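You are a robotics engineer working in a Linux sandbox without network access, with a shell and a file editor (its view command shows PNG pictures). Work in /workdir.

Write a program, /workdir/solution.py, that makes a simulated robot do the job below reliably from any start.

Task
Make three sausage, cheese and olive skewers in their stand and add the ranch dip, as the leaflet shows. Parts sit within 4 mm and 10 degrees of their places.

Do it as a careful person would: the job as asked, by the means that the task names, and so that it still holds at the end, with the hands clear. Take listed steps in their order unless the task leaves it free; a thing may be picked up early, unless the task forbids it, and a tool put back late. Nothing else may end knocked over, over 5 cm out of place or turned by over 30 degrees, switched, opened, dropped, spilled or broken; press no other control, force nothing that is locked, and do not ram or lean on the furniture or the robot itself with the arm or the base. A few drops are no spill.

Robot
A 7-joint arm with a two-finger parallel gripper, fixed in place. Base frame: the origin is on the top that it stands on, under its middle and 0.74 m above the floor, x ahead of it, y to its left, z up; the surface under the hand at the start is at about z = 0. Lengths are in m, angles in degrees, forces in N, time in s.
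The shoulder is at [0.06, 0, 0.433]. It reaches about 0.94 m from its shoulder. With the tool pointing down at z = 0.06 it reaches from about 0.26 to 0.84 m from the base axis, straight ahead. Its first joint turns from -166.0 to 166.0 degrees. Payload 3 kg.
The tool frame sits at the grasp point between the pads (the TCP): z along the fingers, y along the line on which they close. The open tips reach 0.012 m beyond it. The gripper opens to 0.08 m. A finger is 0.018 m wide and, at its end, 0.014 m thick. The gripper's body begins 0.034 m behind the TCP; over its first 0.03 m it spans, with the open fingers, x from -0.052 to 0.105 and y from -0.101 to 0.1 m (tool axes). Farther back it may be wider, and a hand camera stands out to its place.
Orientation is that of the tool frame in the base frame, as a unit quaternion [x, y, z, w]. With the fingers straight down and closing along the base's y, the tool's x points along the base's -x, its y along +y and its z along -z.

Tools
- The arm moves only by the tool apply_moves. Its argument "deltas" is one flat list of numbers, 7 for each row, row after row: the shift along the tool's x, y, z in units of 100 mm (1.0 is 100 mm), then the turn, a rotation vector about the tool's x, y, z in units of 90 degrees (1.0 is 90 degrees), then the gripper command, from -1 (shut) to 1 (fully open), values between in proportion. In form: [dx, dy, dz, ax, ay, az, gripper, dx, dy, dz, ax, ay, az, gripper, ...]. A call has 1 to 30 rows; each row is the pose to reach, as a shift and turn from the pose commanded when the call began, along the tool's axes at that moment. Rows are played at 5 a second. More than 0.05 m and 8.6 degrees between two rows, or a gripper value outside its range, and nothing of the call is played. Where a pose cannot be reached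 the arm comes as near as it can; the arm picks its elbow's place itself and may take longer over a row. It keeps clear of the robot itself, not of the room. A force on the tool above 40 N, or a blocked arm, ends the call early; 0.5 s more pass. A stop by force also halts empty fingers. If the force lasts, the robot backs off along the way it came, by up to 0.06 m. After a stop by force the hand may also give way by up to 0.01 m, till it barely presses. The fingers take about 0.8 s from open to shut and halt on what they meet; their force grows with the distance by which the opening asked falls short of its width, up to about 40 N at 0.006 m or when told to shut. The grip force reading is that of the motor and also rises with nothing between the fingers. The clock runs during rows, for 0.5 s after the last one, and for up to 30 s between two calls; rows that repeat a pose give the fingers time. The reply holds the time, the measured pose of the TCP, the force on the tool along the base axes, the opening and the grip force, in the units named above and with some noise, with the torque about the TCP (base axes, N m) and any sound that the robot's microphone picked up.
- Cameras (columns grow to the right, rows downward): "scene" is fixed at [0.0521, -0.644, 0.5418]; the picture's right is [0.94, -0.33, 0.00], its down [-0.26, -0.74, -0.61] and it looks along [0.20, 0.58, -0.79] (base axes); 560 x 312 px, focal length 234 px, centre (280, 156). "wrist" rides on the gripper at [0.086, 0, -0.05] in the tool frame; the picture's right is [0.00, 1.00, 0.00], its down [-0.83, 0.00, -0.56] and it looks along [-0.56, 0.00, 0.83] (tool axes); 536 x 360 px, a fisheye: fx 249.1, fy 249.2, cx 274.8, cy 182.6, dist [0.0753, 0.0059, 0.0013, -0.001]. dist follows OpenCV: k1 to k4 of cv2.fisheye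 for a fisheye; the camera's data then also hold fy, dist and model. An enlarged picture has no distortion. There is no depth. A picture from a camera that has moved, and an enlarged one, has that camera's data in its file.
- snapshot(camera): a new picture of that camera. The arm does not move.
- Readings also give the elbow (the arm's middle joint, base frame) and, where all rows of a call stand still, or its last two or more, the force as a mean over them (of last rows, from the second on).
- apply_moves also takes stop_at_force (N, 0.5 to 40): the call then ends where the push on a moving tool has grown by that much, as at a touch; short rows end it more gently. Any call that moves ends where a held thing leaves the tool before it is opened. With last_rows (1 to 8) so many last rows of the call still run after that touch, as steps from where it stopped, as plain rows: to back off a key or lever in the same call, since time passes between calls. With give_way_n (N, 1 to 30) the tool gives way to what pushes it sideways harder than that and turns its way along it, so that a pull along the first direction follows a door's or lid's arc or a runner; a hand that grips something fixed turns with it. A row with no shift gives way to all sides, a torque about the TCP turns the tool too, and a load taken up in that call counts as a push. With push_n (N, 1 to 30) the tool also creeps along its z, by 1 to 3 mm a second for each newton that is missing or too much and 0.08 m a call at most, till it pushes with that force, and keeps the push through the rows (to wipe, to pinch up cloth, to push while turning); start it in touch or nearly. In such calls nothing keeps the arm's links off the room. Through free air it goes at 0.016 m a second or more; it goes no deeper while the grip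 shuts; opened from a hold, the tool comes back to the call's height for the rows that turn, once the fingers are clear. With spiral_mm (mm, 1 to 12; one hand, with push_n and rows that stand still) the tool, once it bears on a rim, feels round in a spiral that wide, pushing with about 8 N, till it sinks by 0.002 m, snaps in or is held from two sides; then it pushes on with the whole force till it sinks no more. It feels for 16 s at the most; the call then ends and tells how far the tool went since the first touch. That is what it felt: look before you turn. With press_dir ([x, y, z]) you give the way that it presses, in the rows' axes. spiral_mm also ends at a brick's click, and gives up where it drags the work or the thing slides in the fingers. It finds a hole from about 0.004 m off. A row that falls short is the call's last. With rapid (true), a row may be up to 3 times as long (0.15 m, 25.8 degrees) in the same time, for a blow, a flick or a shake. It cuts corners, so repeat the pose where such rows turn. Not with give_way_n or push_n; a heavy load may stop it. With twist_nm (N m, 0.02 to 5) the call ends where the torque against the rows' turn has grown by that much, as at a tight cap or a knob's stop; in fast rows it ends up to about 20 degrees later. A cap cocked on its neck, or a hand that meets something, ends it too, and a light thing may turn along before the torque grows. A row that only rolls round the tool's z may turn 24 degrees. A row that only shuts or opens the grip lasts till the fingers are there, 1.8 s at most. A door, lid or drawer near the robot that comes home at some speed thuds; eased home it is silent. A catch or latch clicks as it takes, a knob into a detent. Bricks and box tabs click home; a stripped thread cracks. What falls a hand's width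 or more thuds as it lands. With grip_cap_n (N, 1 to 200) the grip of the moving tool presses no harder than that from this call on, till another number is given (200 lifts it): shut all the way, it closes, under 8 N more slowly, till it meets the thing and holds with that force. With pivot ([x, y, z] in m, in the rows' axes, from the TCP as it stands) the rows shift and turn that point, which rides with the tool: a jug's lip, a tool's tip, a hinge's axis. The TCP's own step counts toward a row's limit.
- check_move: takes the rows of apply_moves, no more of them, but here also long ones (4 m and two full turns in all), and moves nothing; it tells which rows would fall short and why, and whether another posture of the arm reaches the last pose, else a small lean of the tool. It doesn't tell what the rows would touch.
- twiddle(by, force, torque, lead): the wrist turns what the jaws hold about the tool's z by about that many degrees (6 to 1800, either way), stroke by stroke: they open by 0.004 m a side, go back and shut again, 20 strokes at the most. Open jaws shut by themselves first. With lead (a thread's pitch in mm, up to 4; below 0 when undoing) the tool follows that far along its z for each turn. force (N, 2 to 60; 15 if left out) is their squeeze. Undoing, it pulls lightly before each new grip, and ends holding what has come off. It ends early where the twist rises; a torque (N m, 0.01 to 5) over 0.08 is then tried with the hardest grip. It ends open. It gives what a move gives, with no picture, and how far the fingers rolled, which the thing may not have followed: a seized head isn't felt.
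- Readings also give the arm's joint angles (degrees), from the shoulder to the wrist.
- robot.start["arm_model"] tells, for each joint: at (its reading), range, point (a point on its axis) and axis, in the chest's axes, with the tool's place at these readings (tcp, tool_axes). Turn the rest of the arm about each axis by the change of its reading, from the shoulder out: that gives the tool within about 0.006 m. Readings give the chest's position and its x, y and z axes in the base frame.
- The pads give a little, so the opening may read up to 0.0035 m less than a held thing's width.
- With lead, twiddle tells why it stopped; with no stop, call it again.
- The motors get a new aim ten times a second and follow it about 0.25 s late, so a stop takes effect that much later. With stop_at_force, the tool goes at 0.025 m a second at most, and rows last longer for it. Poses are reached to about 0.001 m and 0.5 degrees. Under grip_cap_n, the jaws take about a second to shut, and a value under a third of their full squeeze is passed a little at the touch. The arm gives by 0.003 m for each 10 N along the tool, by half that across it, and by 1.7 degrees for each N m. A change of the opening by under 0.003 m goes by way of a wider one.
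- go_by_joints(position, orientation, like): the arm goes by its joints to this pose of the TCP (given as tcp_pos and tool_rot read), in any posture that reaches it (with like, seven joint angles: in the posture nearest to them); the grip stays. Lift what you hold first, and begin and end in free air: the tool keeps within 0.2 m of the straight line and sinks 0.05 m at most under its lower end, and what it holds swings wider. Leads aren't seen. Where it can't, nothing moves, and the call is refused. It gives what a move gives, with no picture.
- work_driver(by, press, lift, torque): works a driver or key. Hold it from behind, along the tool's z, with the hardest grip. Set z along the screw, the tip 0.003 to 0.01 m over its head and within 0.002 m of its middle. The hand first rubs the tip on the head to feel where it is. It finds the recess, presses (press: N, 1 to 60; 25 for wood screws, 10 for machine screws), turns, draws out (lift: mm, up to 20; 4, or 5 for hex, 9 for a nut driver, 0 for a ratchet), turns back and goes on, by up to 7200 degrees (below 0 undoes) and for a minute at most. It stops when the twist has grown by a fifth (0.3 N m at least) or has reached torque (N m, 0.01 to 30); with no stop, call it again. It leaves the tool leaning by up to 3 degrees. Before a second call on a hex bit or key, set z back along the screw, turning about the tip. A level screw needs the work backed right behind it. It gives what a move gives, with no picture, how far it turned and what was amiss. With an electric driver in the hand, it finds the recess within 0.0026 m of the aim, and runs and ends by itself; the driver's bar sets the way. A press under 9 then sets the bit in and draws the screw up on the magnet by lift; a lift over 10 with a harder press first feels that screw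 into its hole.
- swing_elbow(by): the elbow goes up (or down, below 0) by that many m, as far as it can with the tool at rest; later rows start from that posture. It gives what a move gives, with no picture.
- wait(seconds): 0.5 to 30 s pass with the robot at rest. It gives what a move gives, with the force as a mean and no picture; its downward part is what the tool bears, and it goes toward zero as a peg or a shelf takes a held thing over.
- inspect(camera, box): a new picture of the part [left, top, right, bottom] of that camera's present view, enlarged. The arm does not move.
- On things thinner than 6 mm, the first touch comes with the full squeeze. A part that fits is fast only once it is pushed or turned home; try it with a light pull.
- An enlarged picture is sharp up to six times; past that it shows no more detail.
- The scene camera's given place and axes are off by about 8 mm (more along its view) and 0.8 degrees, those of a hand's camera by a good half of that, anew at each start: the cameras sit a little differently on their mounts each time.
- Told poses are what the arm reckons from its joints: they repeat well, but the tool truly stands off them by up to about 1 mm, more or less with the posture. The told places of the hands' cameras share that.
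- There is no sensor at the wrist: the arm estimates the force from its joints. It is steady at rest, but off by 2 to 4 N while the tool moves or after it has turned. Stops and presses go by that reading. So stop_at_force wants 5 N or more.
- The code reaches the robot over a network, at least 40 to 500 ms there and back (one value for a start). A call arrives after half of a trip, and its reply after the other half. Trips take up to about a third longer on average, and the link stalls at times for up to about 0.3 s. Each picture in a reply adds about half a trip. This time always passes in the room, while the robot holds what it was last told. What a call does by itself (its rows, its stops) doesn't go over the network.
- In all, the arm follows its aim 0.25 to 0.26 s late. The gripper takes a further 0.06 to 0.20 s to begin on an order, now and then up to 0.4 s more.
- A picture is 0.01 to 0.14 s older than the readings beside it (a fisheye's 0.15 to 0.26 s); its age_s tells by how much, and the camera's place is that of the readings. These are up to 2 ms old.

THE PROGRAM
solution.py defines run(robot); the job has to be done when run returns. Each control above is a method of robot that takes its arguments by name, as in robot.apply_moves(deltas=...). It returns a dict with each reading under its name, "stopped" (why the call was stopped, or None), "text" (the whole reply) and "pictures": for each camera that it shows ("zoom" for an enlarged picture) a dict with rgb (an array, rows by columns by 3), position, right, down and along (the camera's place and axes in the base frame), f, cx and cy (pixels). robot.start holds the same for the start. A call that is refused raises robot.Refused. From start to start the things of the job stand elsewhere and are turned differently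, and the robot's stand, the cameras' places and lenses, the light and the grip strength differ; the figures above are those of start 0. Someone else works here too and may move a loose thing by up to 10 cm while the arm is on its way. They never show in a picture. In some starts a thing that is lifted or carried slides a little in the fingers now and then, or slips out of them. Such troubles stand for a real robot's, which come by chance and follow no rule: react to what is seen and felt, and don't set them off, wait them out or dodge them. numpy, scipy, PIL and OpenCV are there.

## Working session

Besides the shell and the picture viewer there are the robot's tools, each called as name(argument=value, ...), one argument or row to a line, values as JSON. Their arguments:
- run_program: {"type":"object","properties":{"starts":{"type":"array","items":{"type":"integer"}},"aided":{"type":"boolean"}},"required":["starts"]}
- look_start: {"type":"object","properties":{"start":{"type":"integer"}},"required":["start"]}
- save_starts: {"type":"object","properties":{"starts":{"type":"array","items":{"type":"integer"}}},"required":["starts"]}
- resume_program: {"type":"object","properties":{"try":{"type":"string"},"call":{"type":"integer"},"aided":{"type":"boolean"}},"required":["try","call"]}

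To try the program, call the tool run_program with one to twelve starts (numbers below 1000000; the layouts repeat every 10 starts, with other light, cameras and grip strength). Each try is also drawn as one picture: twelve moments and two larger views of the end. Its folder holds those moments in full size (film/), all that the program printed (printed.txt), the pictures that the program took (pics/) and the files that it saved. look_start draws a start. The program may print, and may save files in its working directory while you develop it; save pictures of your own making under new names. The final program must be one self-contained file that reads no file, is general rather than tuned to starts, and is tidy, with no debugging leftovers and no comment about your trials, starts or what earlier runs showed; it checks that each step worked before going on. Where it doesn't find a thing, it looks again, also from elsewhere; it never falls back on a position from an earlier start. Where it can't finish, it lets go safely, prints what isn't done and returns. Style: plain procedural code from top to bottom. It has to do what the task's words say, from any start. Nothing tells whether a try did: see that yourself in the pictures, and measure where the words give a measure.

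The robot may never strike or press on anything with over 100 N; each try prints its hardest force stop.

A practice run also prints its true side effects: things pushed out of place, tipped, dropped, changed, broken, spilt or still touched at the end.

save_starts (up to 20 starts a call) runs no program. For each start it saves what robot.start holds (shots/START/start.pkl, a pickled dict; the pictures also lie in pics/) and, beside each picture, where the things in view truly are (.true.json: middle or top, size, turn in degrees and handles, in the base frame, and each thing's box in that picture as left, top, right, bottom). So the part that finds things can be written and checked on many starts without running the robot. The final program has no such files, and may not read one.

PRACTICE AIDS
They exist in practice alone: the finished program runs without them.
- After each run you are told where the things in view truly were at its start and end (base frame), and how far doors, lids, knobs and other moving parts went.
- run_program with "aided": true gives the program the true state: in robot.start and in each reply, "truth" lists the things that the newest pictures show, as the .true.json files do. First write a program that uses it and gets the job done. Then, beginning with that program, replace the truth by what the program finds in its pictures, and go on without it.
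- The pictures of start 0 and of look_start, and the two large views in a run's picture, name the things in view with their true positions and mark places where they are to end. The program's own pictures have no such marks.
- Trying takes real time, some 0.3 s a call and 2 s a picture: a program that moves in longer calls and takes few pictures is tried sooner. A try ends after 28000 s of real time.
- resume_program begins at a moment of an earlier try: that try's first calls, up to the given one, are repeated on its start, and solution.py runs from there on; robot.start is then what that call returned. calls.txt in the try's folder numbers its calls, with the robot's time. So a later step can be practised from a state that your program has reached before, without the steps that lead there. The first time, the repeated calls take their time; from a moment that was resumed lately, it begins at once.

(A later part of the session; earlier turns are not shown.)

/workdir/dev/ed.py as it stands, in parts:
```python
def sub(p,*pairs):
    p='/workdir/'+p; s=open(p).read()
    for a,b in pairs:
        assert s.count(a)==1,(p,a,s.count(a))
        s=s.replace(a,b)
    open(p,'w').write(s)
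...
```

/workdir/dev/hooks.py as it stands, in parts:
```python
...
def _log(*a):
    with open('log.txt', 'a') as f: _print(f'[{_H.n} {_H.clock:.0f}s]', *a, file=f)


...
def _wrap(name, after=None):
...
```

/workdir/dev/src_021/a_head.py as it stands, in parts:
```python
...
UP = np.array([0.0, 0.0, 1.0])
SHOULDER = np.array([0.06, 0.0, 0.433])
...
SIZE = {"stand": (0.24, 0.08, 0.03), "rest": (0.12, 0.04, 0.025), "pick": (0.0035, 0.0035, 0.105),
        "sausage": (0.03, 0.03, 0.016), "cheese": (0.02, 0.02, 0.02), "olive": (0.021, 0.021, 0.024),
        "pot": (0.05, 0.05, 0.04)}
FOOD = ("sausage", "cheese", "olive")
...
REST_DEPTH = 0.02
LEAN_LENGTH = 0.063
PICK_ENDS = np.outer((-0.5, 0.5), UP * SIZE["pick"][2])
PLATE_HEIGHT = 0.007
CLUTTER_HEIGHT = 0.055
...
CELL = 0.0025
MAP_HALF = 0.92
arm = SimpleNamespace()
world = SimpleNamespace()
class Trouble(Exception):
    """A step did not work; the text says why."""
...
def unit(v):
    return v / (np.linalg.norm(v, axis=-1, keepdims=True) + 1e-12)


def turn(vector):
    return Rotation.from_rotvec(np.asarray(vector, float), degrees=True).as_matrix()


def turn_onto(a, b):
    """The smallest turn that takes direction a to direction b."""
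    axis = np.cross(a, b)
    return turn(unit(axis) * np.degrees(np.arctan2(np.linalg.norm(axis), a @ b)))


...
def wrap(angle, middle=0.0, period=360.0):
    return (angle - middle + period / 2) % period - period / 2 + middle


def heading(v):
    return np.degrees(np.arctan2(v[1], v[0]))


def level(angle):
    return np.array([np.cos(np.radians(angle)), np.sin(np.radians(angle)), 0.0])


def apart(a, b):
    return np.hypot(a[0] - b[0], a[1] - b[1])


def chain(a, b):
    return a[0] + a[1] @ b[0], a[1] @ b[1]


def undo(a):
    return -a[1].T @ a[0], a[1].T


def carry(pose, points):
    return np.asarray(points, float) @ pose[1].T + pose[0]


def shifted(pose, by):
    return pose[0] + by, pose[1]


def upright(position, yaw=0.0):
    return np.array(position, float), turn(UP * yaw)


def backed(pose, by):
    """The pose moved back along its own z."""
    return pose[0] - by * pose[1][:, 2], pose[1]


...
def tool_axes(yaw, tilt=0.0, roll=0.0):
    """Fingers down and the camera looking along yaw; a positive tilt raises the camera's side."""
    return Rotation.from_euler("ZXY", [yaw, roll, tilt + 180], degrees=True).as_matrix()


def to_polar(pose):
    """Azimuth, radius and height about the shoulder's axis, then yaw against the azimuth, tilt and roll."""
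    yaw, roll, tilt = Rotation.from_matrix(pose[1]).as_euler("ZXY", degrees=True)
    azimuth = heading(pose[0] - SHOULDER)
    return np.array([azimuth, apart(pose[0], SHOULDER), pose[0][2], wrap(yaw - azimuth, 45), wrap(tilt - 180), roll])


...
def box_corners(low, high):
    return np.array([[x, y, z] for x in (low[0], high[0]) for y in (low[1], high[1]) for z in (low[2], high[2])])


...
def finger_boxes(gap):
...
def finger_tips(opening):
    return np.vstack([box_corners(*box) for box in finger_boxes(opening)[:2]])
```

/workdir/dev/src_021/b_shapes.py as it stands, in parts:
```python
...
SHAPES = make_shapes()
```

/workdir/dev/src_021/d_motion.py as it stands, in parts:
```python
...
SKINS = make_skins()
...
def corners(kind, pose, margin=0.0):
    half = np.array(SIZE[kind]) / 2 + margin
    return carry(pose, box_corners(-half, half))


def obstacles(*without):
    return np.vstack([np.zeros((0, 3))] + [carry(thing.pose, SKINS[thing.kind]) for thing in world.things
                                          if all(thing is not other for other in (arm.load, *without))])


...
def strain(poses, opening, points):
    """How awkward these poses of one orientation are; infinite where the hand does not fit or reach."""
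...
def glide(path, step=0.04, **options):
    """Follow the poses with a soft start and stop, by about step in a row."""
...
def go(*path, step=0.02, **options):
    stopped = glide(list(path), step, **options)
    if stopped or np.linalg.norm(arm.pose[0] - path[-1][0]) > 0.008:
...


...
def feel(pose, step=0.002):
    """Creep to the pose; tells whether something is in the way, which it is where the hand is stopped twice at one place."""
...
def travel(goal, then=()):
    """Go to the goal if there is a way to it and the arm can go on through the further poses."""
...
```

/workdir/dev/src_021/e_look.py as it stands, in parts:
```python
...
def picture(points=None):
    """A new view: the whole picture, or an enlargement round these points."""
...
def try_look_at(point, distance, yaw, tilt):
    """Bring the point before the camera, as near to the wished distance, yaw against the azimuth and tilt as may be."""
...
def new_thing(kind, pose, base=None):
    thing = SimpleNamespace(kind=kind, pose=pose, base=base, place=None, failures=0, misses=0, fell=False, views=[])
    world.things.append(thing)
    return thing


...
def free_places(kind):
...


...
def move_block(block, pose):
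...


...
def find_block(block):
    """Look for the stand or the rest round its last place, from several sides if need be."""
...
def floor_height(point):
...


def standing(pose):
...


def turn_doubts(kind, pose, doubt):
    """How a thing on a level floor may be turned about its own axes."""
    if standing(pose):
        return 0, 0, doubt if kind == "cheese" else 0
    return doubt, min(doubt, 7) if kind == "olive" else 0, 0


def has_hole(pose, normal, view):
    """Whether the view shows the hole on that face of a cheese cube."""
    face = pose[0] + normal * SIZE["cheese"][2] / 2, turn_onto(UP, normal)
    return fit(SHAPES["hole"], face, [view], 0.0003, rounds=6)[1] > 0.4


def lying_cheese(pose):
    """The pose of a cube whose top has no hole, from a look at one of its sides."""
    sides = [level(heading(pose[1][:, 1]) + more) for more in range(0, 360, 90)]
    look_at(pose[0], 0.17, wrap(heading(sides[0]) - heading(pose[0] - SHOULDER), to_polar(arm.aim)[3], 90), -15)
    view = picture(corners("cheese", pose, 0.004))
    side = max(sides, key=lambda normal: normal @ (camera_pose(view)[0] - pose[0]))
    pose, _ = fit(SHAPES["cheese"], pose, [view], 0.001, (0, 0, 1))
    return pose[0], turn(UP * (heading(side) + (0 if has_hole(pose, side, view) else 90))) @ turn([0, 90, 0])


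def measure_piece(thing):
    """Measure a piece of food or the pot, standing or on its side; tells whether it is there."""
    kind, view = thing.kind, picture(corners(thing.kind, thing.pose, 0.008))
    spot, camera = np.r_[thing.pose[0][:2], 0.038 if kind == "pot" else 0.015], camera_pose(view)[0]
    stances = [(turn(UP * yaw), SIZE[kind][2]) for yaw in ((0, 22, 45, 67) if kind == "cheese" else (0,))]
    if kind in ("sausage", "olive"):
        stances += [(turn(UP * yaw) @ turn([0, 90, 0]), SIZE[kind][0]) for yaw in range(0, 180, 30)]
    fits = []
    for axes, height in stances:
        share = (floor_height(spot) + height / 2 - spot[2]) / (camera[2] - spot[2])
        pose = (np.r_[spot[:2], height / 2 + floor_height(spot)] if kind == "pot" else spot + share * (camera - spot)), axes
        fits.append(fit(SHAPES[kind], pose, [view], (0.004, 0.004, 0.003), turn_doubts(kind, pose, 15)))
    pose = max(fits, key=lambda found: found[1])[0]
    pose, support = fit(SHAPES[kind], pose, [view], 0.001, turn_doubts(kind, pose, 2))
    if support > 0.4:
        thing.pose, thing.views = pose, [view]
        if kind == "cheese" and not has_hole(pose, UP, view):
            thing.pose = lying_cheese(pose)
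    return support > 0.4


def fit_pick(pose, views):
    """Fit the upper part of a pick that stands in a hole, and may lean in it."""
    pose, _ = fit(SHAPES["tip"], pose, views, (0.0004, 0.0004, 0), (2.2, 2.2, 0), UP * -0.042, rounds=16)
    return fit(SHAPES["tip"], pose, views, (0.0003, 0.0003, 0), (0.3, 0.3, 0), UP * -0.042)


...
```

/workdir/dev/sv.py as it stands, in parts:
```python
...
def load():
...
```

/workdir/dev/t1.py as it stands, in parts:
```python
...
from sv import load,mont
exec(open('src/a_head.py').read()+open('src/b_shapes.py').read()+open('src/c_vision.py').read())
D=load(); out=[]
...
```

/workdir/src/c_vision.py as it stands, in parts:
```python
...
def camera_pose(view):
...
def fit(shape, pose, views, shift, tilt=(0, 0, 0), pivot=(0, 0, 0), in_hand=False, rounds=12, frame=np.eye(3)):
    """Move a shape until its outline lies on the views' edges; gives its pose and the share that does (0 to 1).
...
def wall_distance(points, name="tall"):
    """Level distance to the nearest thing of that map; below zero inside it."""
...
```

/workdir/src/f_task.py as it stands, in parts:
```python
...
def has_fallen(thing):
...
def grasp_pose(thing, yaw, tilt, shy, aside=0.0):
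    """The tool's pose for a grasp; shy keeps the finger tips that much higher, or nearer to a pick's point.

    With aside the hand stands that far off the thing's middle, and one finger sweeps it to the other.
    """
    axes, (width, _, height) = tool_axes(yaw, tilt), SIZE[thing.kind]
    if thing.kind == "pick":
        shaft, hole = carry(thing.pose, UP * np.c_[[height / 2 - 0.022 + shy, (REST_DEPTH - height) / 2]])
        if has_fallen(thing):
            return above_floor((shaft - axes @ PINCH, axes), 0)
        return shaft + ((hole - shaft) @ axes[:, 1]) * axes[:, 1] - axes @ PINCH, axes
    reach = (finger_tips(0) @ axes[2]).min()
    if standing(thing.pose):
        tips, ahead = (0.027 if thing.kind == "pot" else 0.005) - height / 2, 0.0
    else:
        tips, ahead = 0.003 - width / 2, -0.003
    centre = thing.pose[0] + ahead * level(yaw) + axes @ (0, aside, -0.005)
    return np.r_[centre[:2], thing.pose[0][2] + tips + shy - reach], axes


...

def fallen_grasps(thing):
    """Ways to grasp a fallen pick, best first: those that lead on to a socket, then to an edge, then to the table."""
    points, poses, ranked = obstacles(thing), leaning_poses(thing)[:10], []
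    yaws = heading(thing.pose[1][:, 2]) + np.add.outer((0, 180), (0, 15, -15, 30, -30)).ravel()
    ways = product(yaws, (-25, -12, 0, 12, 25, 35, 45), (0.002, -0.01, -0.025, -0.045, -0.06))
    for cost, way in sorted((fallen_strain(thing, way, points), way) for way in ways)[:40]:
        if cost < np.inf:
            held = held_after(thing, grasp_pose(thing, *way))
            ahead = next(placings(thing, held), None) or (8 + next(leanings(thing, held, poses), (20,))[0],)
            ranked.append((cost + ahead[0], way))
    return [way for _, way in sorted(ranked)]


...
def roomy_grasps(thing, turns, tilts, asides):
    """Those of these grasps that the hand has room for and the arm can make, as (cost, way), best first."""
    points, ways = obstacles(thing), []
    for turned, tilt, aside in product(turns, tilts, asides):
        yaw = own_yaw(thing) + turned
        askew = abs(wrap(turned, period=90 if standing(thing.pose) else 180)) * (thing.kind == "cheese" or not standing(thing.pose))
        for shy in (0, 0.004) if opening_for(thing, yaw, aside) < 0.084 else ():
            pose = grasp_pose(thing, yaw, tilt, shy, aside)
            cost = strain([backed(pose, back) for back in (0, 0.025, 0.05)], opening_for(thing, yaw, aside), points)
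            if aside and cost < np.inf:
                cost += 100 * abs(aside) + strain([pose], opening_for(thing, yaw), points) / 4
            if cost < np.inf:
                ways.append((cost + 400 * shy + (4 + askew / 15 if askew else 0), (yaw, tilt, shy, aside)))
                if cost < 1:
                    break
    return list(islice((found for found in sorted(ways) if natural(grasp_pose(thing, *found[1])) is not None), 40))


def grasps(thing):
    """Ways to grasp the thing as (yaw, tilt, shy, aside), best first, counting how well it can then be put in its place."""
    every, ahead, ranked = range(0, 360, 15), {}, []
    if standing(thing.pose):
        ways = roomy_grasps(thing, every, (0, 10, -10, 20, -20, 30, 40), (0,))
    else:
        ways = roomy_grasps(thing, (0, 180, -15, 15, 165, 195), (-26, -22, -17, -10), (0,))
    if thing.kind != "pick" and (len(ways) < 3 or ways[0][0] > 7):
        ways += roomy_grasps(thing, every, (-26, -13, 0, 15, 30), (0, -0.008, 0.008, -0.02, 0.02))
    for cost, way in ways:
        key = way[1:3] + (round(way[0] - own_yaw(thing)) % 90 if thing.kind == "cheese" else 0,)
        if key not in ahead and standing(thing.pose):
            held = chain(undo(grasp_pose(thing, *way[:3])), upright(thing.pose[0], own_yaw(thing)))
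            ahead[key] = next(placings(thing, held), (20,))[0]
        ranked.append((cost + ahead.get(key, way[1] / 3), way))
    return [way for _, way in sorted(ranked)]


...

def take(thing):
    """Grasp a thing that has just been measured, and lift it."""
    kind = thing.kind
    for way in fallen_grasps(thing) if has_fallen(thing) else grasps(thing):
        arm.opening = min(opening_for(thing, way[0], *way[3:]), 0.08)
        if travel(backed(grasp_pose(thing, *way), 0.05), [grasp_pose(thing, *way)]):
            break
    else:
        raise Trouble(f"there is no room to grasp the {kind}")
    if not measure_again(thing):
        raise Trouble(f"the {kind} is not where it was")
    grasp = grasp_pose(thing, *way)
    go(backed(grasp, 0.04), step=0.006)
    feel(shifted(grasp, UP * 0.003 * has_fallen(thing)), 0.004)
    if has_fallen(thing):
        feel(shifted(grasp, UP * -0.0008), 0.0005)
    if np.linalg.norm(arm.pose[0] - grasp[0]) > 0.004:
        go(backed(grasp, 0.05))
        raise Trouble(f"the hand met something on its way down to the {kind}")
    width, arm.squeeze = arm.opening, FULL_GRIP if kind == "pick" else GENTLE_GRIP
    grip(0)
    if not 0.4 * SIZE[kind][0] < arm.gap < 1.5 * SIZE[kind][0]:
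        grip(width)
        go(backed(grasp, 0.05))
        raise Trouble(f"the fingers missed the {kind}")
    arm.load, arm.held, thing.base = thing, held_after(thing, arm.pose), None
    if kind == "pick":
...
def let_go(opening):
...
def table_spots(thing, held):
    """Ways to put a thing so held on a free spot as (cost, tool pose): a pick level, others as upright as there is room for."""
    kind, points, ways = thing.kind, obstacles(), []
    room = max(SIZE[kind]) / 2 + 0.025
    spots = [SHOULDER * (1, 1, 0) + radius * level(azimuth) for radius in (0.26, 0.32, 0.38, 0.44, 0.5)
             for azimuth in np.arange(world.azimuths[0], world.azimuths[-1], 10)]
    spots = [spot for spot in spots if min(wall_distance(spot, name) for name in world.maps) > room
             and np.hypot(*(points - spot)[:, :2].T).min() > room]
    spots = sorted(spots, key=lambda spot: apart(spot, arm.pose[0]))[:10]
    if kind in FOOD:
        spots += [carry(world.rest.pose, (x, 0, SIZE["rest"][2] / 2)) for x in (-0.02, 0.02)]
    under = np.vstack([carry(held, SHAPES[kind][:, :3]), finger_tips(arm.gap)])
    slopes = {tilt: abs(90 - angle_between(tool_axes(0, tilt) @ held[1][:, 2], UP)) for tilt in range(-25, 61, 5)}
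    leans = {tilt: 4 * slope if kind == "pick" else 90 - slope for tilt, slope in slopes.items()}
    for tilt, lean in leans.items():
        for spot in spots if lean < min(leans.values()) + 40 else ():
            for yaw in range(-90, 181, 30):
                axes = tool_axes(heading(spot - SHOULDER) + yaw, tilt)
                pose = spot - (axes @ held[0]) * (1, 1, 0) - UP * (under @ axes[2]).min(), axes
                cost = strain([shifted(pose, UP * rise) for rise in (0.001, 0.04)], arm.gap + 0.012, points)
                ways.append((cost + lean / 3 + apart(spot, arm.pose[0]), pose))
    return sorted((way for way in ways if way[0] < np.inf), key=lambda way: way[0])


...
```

View /workdir/pics/m.png

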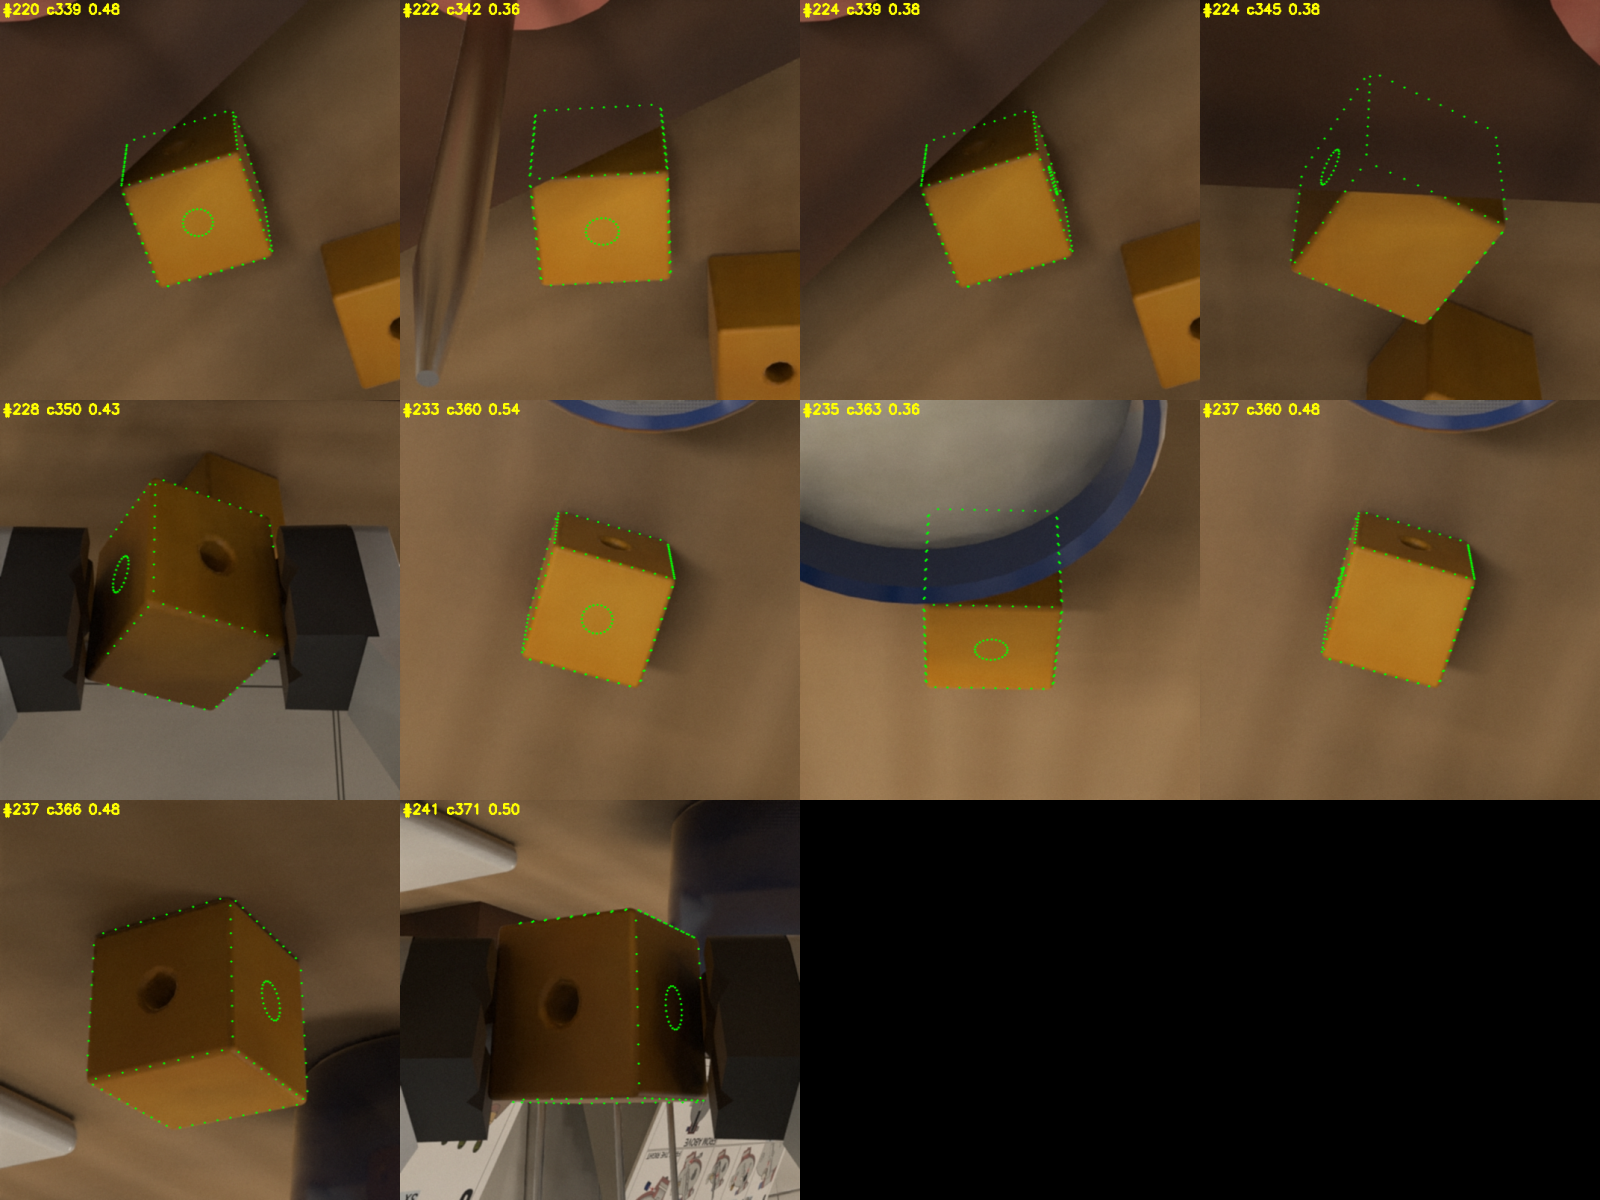

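```bash
cd /workdir && python3 - <<'E'
import sys; sys.path.insert(0,'dev')
from ed import *
p='src/e_look.py'
block(p,'def has_hole','def fit_pick',
'''def has_hole(pose, normal, view):
    """Whether the view shows the hole on that face of a cheese cube."""
    face = pose[0] + normal * SIZE["cheese"][2] / 2, turn_onto(UP, normal)
    return fit(SHAPES["hole"], face, [view], 0.0003, rounds=6)[1] > 0.4


def lying_cheese(pose):
    """The pose of a cube whose top has no hole, from looks at its sides until one shows the hole."""
    sides = [level(heading(pose[1][:, 1]) + more) for more in range(0, 360, 90)]
    first = wrap(heading(sides[0]) - heading(pose[0] - SHOULDER), to_polar(arm.aim)[3], 90)
    for more in (0, 90, -90, 180):
        if try_look_at(pose[0], 0.17, wrap(first + more, 45), -15):
            view = picture(corners("cheese", pose, 0.004))
            side = max(sides, key=lambda normal: normal @ (camera_pose(view)[0] - pose[0]))
            if has_hole(fit(SHAPES["cheese"], pose, [view], 0.001, (0, 0, 1))[0], side, view):
                return pose[0], turn(UP * heading(side)) @ turn([0, 90, 0])
    return pose[0], pose[1] @ turn([0, 90, 0])


def measure_piece(thing):
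    """Measure a piece of food or the pot, standing, on its side or aslant on an edge; tells whether it is there."""
    kind, view = thing.kind, picture(corners(thing.kind, thing.pose, 0.008))
    spot, camera = np.r_[thing.pose[0][:2], 0.038 if kind == "pot" else 0.015], camera_pose(view)[0]
    stances = [(turn(UP * yaw), SIZE[kind][2]) for yaw in ((0, 22, 45, 67) if kind == "cheese" else (0,))]
    if kind in ("sausage", "olive"):
        stances += [(turn(UP * yaw) @ turn([0, 90, 0]), SIZE[kind][0]) for yaw in range(0, 180, 30)]
    starts = []
    for axes, height in stances:
        for floor in {floor_height(spot + 0.008 * level(angle)) for angle in range(0, 360, 60)}:
            share = (floor + height / 2 - spot[2]) / (camera[2] - spot[2])
            starts.append(((np.r_[spot[:2], floor + height / 2] if kind == "pot" else spot + share * (camera - spot)), axes))
    pose, support = None, 0.0
    for slant in (0, 14):
        fits = [fit(SHAPES[kind], start, [view], (0.004, 0.004, 0.003), turn_doubts(kind, start, 15, slant), rounds=12 + slant // 2)
                for start in starts if support < 0.56 and (standing(start) or not slant)]
        if fits:
            rough = max(fits, key=lambda found: found[1])[0]
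            close = fit(SHAPES[kind], rough, [view], 0.001, turn_doubts(kind, rough, 2, slant / 7))
            pose, support = close if close[1] > support + slant / 200 else (pose, support)
    if support > 0.4:
        thing.pose, thing.views = pose, [view]
        if kind == "cheese" and not has_hole(pose, pose[1][:, 2], view):
            thing.pose = lying_cheese(pose)
    return support > 0.4


''')
block(p,'def turn_doubts','def has_hole',
'''def turn_doubts(kind, pose, doubt, slant=0):
    """How a thing on a level floor, or one that may slant by so much, may be turned about its own axes."""
    if standing(pose):
        return slant, slant, doubt if kind == "cheese" else 0
    return doubt, min(doubt, 7) if kind == "olive" else 0, 0


''')
p='src/f_task.py'
sub(p,('''        askew = abs(wrap(turned, period=90 if standing(thing.pose) else 180)) * (thing.kind == "cheese" or not standing(thing.pose))
''','''        askew = abs(wrap(turned, period=90)) * (thing.kind == "cheese") + abs(wrap(turned, period=180)) * (not standing(thing.pose))
'''),
('''        ranked.append((cost + ahead.get(key, way[1] / 3), way))
''','''        ranked.append((cost + ahead.get(key, way[1] / 3) + whim(thing), way))
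'''),
('''            ranked.append((cost + ahead[0], way))
''','''            ranked.append((cost + ahead[0] + whim(thing), way))
'''),
('''def fallen_grasps(thing):''','''def whim(thing):
    """A chance cost that grows with each failure at this thing, so that other grasps get their turn."""
    return 4 * max(thing.failures - 1, 0) * world.random.random()


def fallen_grasps(thing):'''),
('''    else:
        raise Trouble(f"there is no room to grasp the {kind}")
''','''    else:
        if has_fallen(thing):
            make_room(thing)
        raise Trouble(f"there was no room to grasp the {kind}")
'''),
('''    if np.linalg.norm(arm.pose[0] - grasp[0]) > 0.004:
        go(backed(grasp, 0.05))
''','''    beside = kind in FOOD and carry(arm.pose, finger_tips(0))[:, 2].min() < thing.pose[0][2]
    if np.linalg.norm(arm.pose[0] - grasp[0]) > 0.004 and not beside:
        go(backed(grasp, 0.05))
'''),
('''def take(thing):''','''def make_room(thing):
    """Push the stand or the rest a little away from a pick that lies against it, once, if there is room behind it."""
    block = min((world.stand, world.rest), key=lambda block: cdist([thing.pose[0]], carry(block.pose, SKINS[block.kind])).min())
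    local, half = carry(undo(block.pose), thing.pose[0]), np.array(SIZE[block.kind]) / 2
    side = np.argmax((abs(local) - half)[:2])
    outward, by = np.sign(local[side]) * block.pose[1][:, side], PUSHED_ROOM + half[side] - abs(local[side])
    moved = carry(shifted(block.pose, -by * outward), SKINS[block.kind])
    others = obstacles(block, *(other for other in world.things if other.base is block))
    if block.pushed or not 0 < by < PUSHED_ROOM or min(cdist(moved, others).min(), *(wall_distance(moved, name).min() for name in world.maps)) < 0.003:
        return
    ways, arm.opening = [], 0
    for yaw, tilt in product(heading(outward) + np.arange(0, 360, 90), (0, 15, 30)):
        axes = tool_axes(yaw, tilt)
        fingers = np.vstack([box_corners(*box) for box in finger_boxes(0)]) @ axes.T
        face = block.pose[0] * (1, 1, 0) + outward * (half[side] + 0.005 - (fingers @ outward).min())
        pose = face + UP * (0.01 - fingers[:, 2].min()), axes
        beyond = shifted(pose, -(by + 0.005) * outward)
        ways.append((strain([pose, shifted(pose, UP * 0.04)], 0, obstacles()) + strain([beyond], 0, others), pose, beyond))
    for cost, pose, beyond in sorted(ways, key=lambda way: way[0]):
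        if cost < np.inf and travel(shifted(pose, UP * 0.04), [pose, beyond]):
            block.pushed = not feel(pose, 0.004)
            if block.pushed:
                glide([beyond], 0.003, stop_at_force=20)
                go(shifted(arm.aim, 0.004 * outward), shifted(arm.aim, 0.004 * outward + UP * 0.04), step=0.008)
                move_block(block, shifted(block.pose, -by * outward))
                find_block(block)
            return


def take(thing):'''),
('''    spots = [spot for spot in spots if min(wall_distance(spot, name) for name in world.maps) > room
             and np.hypot(*(points - spot)[:, :2].T).min() > room]
    spots = sorted(spots, key=lambda spot: apart(spot, arm.pose[0]))[:10]
    if kind in FOOD:
        spots += [carry(world.rest.pose, (x, 0, SIZE["rest"][2] / 2)) for x in (-0.02, 0.02)]
''','''    rooms = [min(np.hypot(*(points - spot)[:, :2].T).min(), *(wall_distance(spot, name) for name in world.maps)) for spot in spots]
    spots = [(4 * np.exp((least - room) / 0.025) + apart(spot, arm.pose[0]), spot) for spot, room in zip(spots, rooms) if room > least]
    spots = sorted(spots, key=lambda spot: spot[0])[:10]
    if kind in FOOD:
        spots += [(1, carry(world.rest.pose, (x, 0, SIZE["rest"][2] / 2))) for x in (-0.02, 0.02)]
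'''),
('''    room = max(SIZE[kind]) / 2 + 0.025
''','''    least = max(SIZE[kind]) / 2 + 0.025
'''),
('''        for spot in spots if lean < min''','''        for awkward, spot in spots if lean < min'''),
('''ways.append((cost + lean / 3 + apart(spot, arm.pose[0]), pose))''','''ways.append((cost + lean / 3 + awkward, pose))'''))
sub('src/a_head.py',('LEAN_LENGTH = 0.063\n','LEAN_LENGTH = 0.063\nPUSHED_ROOM = 0.038\n'))
sub('src/e_look.py',('misses=0, fell=False, views=[]','misses=0, fell=False, pushed=False, views=[]'))
E
cat > dev/x_wall.py <<'E'
# ---- dev: let the first pick fall along the stand's wall and the last along the rest's
_W = SimpleNamespace(done=[])
_deliver0 = deliver
ORDER = ('pick',)
review = lambda: None


def deliver():
    n = len(free_places('pick'))
    if arm.load.kind == 'pick' and n in (3, 1) and n not in _W.done:
        _W.done.append(n)
        block = world.stand if n == 3 else world.rest
        half, pts, ways = np.array(SIZE[block.kind]) / 2, obstacles(), []
        for side in (-1, 1):
            for end in (-1, 1):
                foot = carry(block.pose, (end * 0.05, side * (half[1] + 0.006), 0.003 - half[2]))
                along = -end * block.pose[1][:, 0]
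                if cdist([foot + along * s for s in np.linspace(0, 0.11, 12)], obstacles(block)).min() < 0.015: continue
                axis = unit(UP + 0.3 * along)
                for yaw in (0, 180):
                    axes = turn_onto(UP, axis) @ turn(UP * (heading(along) + yaw)) @ turn(UP * -heading((arm.held[1].T @ [1, 0, 0])))
                    pose = chain((foot + axis * 0.0525, axes), undo(arm.held))
                    ways.append((strain([pose], 0.03, pts), pose))
        for cost, pose in sorted(ways, key=lambda w: w[0]):
            if cost < np.inf and travel(shifted(pose, UP * 0.05), [pose]):
                go(pose, step=0.006)
                thing = let_go(0.014); thing.failures = -1
                thing.pose = upright(np.r_[thing.pose[0][:2], 0.01])
                go(shifted(arm.aim, UP * 0.05))
                _log('INJECTED WALL DROP')
                raise Trouble('injected')
    _deliver0()


_wrap('make_room', lambda out, t: _log('MAKE ROOM', world.stand.pushed, world.rest.pushed))
E
cat > dev/x_edge.py <<'E'
# ---- dev: leave the first piece of each food aslant on a plate's edge
_E = SimpleNamespace(done=[])
_deliver1 = deliver


def deliver():
    kind = arm.load.kind
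    n = (kind, len(free_places(kind)))
    if kind in FOOD and n[1] in (3, 2) and n not in _E.done:
        _E.done.append(n)
        pts = obstacles(); ways = []
        want = 0.003 if n[1] == 3 else 0.006
        cells = np.argwhere(abs(world.maps['flat'] - want) < 0.002) * CELL - MAP_HALF
        for c in cells[world.random.permutation(len(cells))[:60]]:
            spot = np.r_[c, PLATE_HEIGHT + SIZE[kind][2] / 2 + 0.001]
            if cdist([spot], pts).min() < 0.05 or wall_distance(spot) < 0.1: continue
            for yaw in (-45, 0, 45, 90):
                pose = chain(upright(spot, heading(spot - SHOULDER) + yaw - heading(arm.held[1].T @ [-1, 0, 0])), undo(arm.held))
                if pose[1][2, 2] > 0: continue
                ways.append((strain([pose], 0.045, pts) + apart(spot, arm.pose[0]), pose))
        for cost, pose in sorted(ways, key=lambda w: w[0])[:10]:
            if cost < np.inf and travel(shifted(pose, UP * 0.04), [pose]):
                go(pose, step=0.006)
                thing = let_go(arm.gap + 0.025); thing.failures = -1
                go(shifted(arm.aim, UP * 0.05))
                _log('INJECTED EDGE', kind, np.round(thing.pose[0], 3))
                raise Trouble('injected')
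    _deliver1()
E
python3 dev/build.py x_wall; python3 -c "import solution"
```

```text
1923 lines
```

run_program(
  starts=[43,45,48],
  aided=true,
)

```text
start 43: the program ran to its end; ended at 3789 s after 1783 calls; force stops 0; side effects: none; picture: runs/024_start43/film.png
truly, at the start (base frame, m): skewer stand middle [0.441, 0.045, 0.015], turned 50.0 degrees; sausage slice middle [0.241, 0.024, 0.015], turned -77.0 degrees; cheese cube middle [0.544, -0.059, 0.01], turned -79.0 degrees; green olive middle [0.482, -0.336, 0.012], turned -126.0 degrees; steel pick middle [0.291, -0.098, 0.058], turned -30.0 degrees; sausage slice middle [0.42, 0.185, 0.008], turned -148.0 degrees; cheese cube middle [0.566, -0.018, 0.01], turned -168.0 degrees; green olive middle [0.499, -0.014, 0.012], turned -146.0 degrees; steel pick middle [0.325, -0.118, 0.058], turned -30.0 degrees; sausage slice middle [0.376, 0.13, 0.015], turned 158.0 degrees; cheese cube middle [0.283, 0.089, 0.017], turned 100.0 degrees; green olive middle [0.507, -0.106, 0.012], turned 168.0 degrees; steel pick middle [0.36, -0.138, 0.058], turned -30.0 degrees; ranch pot middle [0.354, -0.254, 0.02], turned 26.0 degrees; skewer leaflet middle [0.639, 0.186, 0.133], turned -45.0 degrees; long tasting plate middle [0.289, 0.087, 0.004], turned -53.0 degrees
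truly, at the end (base frame, m): skewer stand middle [0.442, 0.045, 0.015], turned 50.0 degrees; sausage slice middle [0.241, 0.024, 0.015], turned -77.0 degrees; cheese cube middle [0.544, -0.059, 0.01], turned -79.0 degrees; green olive middle [0.482, -0.336, 0.012], turned -126.0 degrees; steel pick middle [0.422, 0.023, 0.061], turned 35.0 degrees; sausage slice middle [0.42, 0.185, 0.008], turned -148.0 degrees; cheese cube middle [0.566, -0.018, 0.01], turned -168.0 degrees; green olive middle [0.499, -0.014, 0.012], turned -146.0 degrees; sausage slice middle [0.376, 0.13, 0.015], turned 158.0 degrees; green olive middle [0.507, -0.106, 0.012], turned 168.0 degrees; steel pick middle [0.473, 0.01, 0.002], turned -40.0 degrees; ranch pot middle [0.354, -0.254, 0.02], turned 26.0 degrees; narrow tasting plate middle [0.602, -0.122, 0.004], turned -45.0 degrees; skewer leaflet middle [0.639, 0.186, 0.133], turned -45.0 degrees; pick rest middle [0.325, -0.116, 0.013], turned -30.0 degrees
61 Trouble: injected.
172 Trouble: the fallen pick was not found.
273 Trouble: the fallen pick was not found.
430 Trouble: the fallen pick was not found.
535 Trouble: the fallen pick was not found.
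641 Trouble: the fallen pick was not found.
732 Trouble: the fallen pick was not found.
843 Trouble: the fallen pick was not found.
946 Trouble: the fallen pick was not found.
1055 Trouble: the fallen pick was not found.
1158 Trouble: the fallen pick was not found.
1271 Trouble: the fallen pick was not found.
1366 Trouble: the fallen pick was not found.
1469 Trouble: the fallen pick was not found.
1573 Trouble: the fallen pick was not found.
1672 Trouble: the fallen pick was not found.
1782 Trouble: the fallen pick was not found.
1783 Not in place: pick.

start 45: the program ran to its end; ended at 1311 s after 617 calls; force stops 0; side effects: none; picture: runs/024_start45/film.png
truly, at the start (base frame, m): skewer stand middle [0.329, -0.29, 0.015], turned -87.0 degrees; sausage slice middle [0.348, -0.06, 0.015], turned 122.0 degrees; cheese cube middle [0.351, -0.131, 0.01], turned 158.0 degrees; green olive middle [0.432, -0.539, 0.012], turned -58.0 degrees; sausage slice middle [0.441, -0.195, 0.008], turned 36.0 degrees; cheese cube middle [0.232, -0.378, 0.01], turned 178.0 degrees; green olive middle [0.128, -0.184, 0.012], turned 83.0 degrees; sausage slice middle [0.465, -0.008, 0.008], turned 156.0 degrees; cheese cube middle [0.445, -0.12, 0.01], turned 157.0 degrees; green olive middle [0.085, -0.285, 0.012], turned 123.0 degrees; ranch pot middle [0.434, -0.38, 0.02], turned -118.0 degrees; brass thumb screw middle [0.395, 0.075, 0.024], turned 90.0 degrees; lifting knob middle [0.335, 0.075, 0.023], turned 90.0 degrees; lever grip middle [0.347, 0.149, 0.019], turned -90.0 degrees; long tasting plate middle [0.314, -0.038, 0.004], turned -90.0 degrees; lever pad middle [0.275, 0.075, 0.015], turned 90.0 degrees
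truly, at the end (base frame, m): skewer stand middle [0.31, -0.291, 0.015], turned -88.0 degrees; sausage slice middle [0.348, -0.06, 0.015], turned 122.0 degrees; cheese cube middle [0.351, -0.131, 0.01], turned 158.0 degrees; green olive middle [0.432, -0.539, 0.012], turned -58.0 degrees; steel pick middle [0.309, -0.261, 0.061], turned -120.0 degrees; sausage slice middle [0.441, -0.195, 0.008], turned 36.0 degrees; cheese cube middle [0.232, -0.378, 0.01], turned 178.0 degrees; green olive middle [0.128, -0.184, 0.012], turned 83.0 degrees; steel pick middle [0.305, -0.207, 0.061], turned -28.0 degrees; sausage slice middle [0.465, -0.008, 0.008], turned 156.0 degrees; cheese cube middle [0.445, -0.12, 0.01], turned 157.0 degrees; green olive middle [0.085, -0.285, 0.012], turned 123.0 degrees; steel pick middle [0.373, -0.282, 0.002], turned -176.0 degrees; ranch pot middle [0.434, -0.38, 0.02], turned -118.0 degrees; skewer leaflet middle [0.584, -0.27, 0.133], turned -90.0 degrees; pick rest middle [0.193, -0.272, 0.013], turned -96.0 degrees
61 Trouble: injected.
216 Trouble: the fallen pick was not found.
249 Trouble: there was no room to grasp the pick.
321 Trouble: there was no room to grasp the pick.
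344 Trouble: there was no room to grasp the pick.
367 Trouble: there was no room to grasp the pick.
388 Trouble: there was no room to grasp the pick.
412 Trouble: there was no room to grasp the pick.
434 Trouble: there was no room to grasp the pick.
456 Trouble: there was no room to grasp the pick.
480 Trouble: there was no room to grasp the pick.
505 Trouble: there was no room to grasp the pick.
527 Trouble: there was no room to grasp the pick.
550 Trouble: there was no room to grasp the pick.
572 Trouble: there was no room to grasp the pick.
594 Trouble: there was no room to grasp the pick.
616 Trouble: there was no room to grasp the pick.
617 Not in place: pick.

start 48: the program ran to its end; ended at 1510 s after 694 calls; force stops 13, the hardest at 54 N; side effects: none; picture: runs/024_start48/film.png
truly, at the start (base frame, m): skewer stand middle [0.325, -0.32, 0.015], turned -90.0 degrees; sausage slice middle [0.25, -0.23, 0.008], turned -132.0 degrees; cheese cube middle [0.408, -0.367, 0.01], turned 105.0 degrees; green olive middle [0.146, -0.497, 0.012], turned -87.0 degrees; steel pick middle [0.171, -0.258, 0.058], turned -86.0 degrees; sausage slice middle [0.08, -0.312, 0.008], turned -179.0 degrees; cheese cube middle [0.226, -0.37, 0.01], turned 98.0 degrees; green olive middle [0.44, -0.439, 0.012], turned -29.0 degrees; steel pick middle [0.174, -0.298, 0.058], turned -86.0 degrees; sausage slice middle [0.447, -0.21, 0.008], turned -136.0 degrees; cheese cube middle [0.448, -0.394, 0.01], turned -179.0 degrees; green olive middle [0.15, -0.4, 0.012], turned -162.0 degrees; steel pick middle [0.176, -0.338, 0.058], turned -86.0 degrees; ranch pot middle [0.059, -0.448, 0.02], turned -157.0 degrees; pick rest middle [0.176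, -0.298, 0.013], turned -86.0 degrees; narrow tasting plate middle [0.34, -0.512, 0.004], turned -90.0 degrees
truly, at the end (base frame, m): skewer stand middle [0.325, -0.32, 0.015], turned -90.0 degrees; sausage slice middle [0.25, -0.23, 0.008], turned -132.0 degrees; cheese cube middle [0.408, -0.367, 0.01], turned 105.0 degrees; green olive middle [0.146, -0.497, 0.012], turned -87.0 degrees; steel pick middle [0.325, -0.29, 0.061], turned -88.0 degrees; sausage slice middle [0.08, -0.312, 0.008], turned -179.0 degrees; cheese cube middle [0.226, -0.37, 0.01], turned 98.0 degrees; green olive middle [0.44, -0.439, 0.012], turned -29.0 degrees; steel pick middle [0.325, -0.237, 0.061], turned 0.0 degrees; sausage slice middle [0.447, -0.21, 0.008], turned -136.0 degrees; cheese cube middle [0.448, -0.394, 0.01], turned -179.0 degrees; green olive middle [0.15, -0.4, 0.012], turned -162.0 degrees; steel pick middle [0.37, -0.312, 0.002], turned -179.0 degrees; ranch pot middle [0.059, -0.448, 0.02], turned -157.0 degrees; brass thumb screw middle [0.395, 0.025, 0.024], turned 90.0 degrees; skewer leaflet middle [0.592, -0.327, 0.133], turned -92.0 degrees
l passed its limit at 40 N (the readings are from after the stop); the commanded pose is now the measured one).
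410 Trouble: the hand was stopped on its way (stopped in row 27: the force on the tool passed its limit at 40 N (the readings are from after the stop); the commanded pose is now the measured one).
434 Trouble: the hand was stopped on its way (stopped in row 11: the force on the tool passed its limit at 40 N (the readings are from after the stop); the commanded pose is now the measured one).
458 Trouble: the hand was stopped on its way (stopped in row 12: the force on the tool passed its limit at 40 N (the readings are from after the stop); the commanded pose is now the measured one).
481 Trouble: the hand was stopped on its way (stopped in row 12: the force on the tool passed its limit at 40 N (the readings are from after the stop); the commanded pose is now the measured one).
515 Trouble: the hand was stopped on its way (stopped in row 14: the force on the tool passed its limit at 40 N (the readings are from after the stop); the commanded pose is now the measured one).
540 Trouble: the hand was stopped on its way (stopped in row 28: the force on the tool passed its limit at 40 N (the readings are from after the stop); the commanded pose is now the measured one).
564 Trouble: the hand was stopped on its way (stopped in row 26: the force on the tool passed its limit at 40 N (the readings are from after the stop); the commanded pose is now the measured one).
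599 Trouble: the hand was stopped on its way (stopped in row 15: the force on the tool passed its limit at 54 N (the readings are from after the stop); the commanded pose is now the measured one).
623 Trouble: the hand was stopped on its way (stopped in row 26: the force on the tool passed its limit at 40 N (the readings are from after the stop); the commanded pose is now the measured one).
645 Trouble: the hand was stopped on its way (stopped in row 12: the force on the tool passed its limit at 40 N (the readings are from after the stop); the commanded pose is now the measured one).
669 Trouble: the hand was stopped on its way (stopped in row 26: the force on the tool passed its limit at 40 N (the readings are from after the stop); the commanded pose is now the measured one).
693 Trouble: the hand was stopped on its way (stopped in row 11: the force on the tool passed its limit at 40 N (the readings are from after the stop); the commanded pose is now the measured one).
694 Not in place: pick.
```

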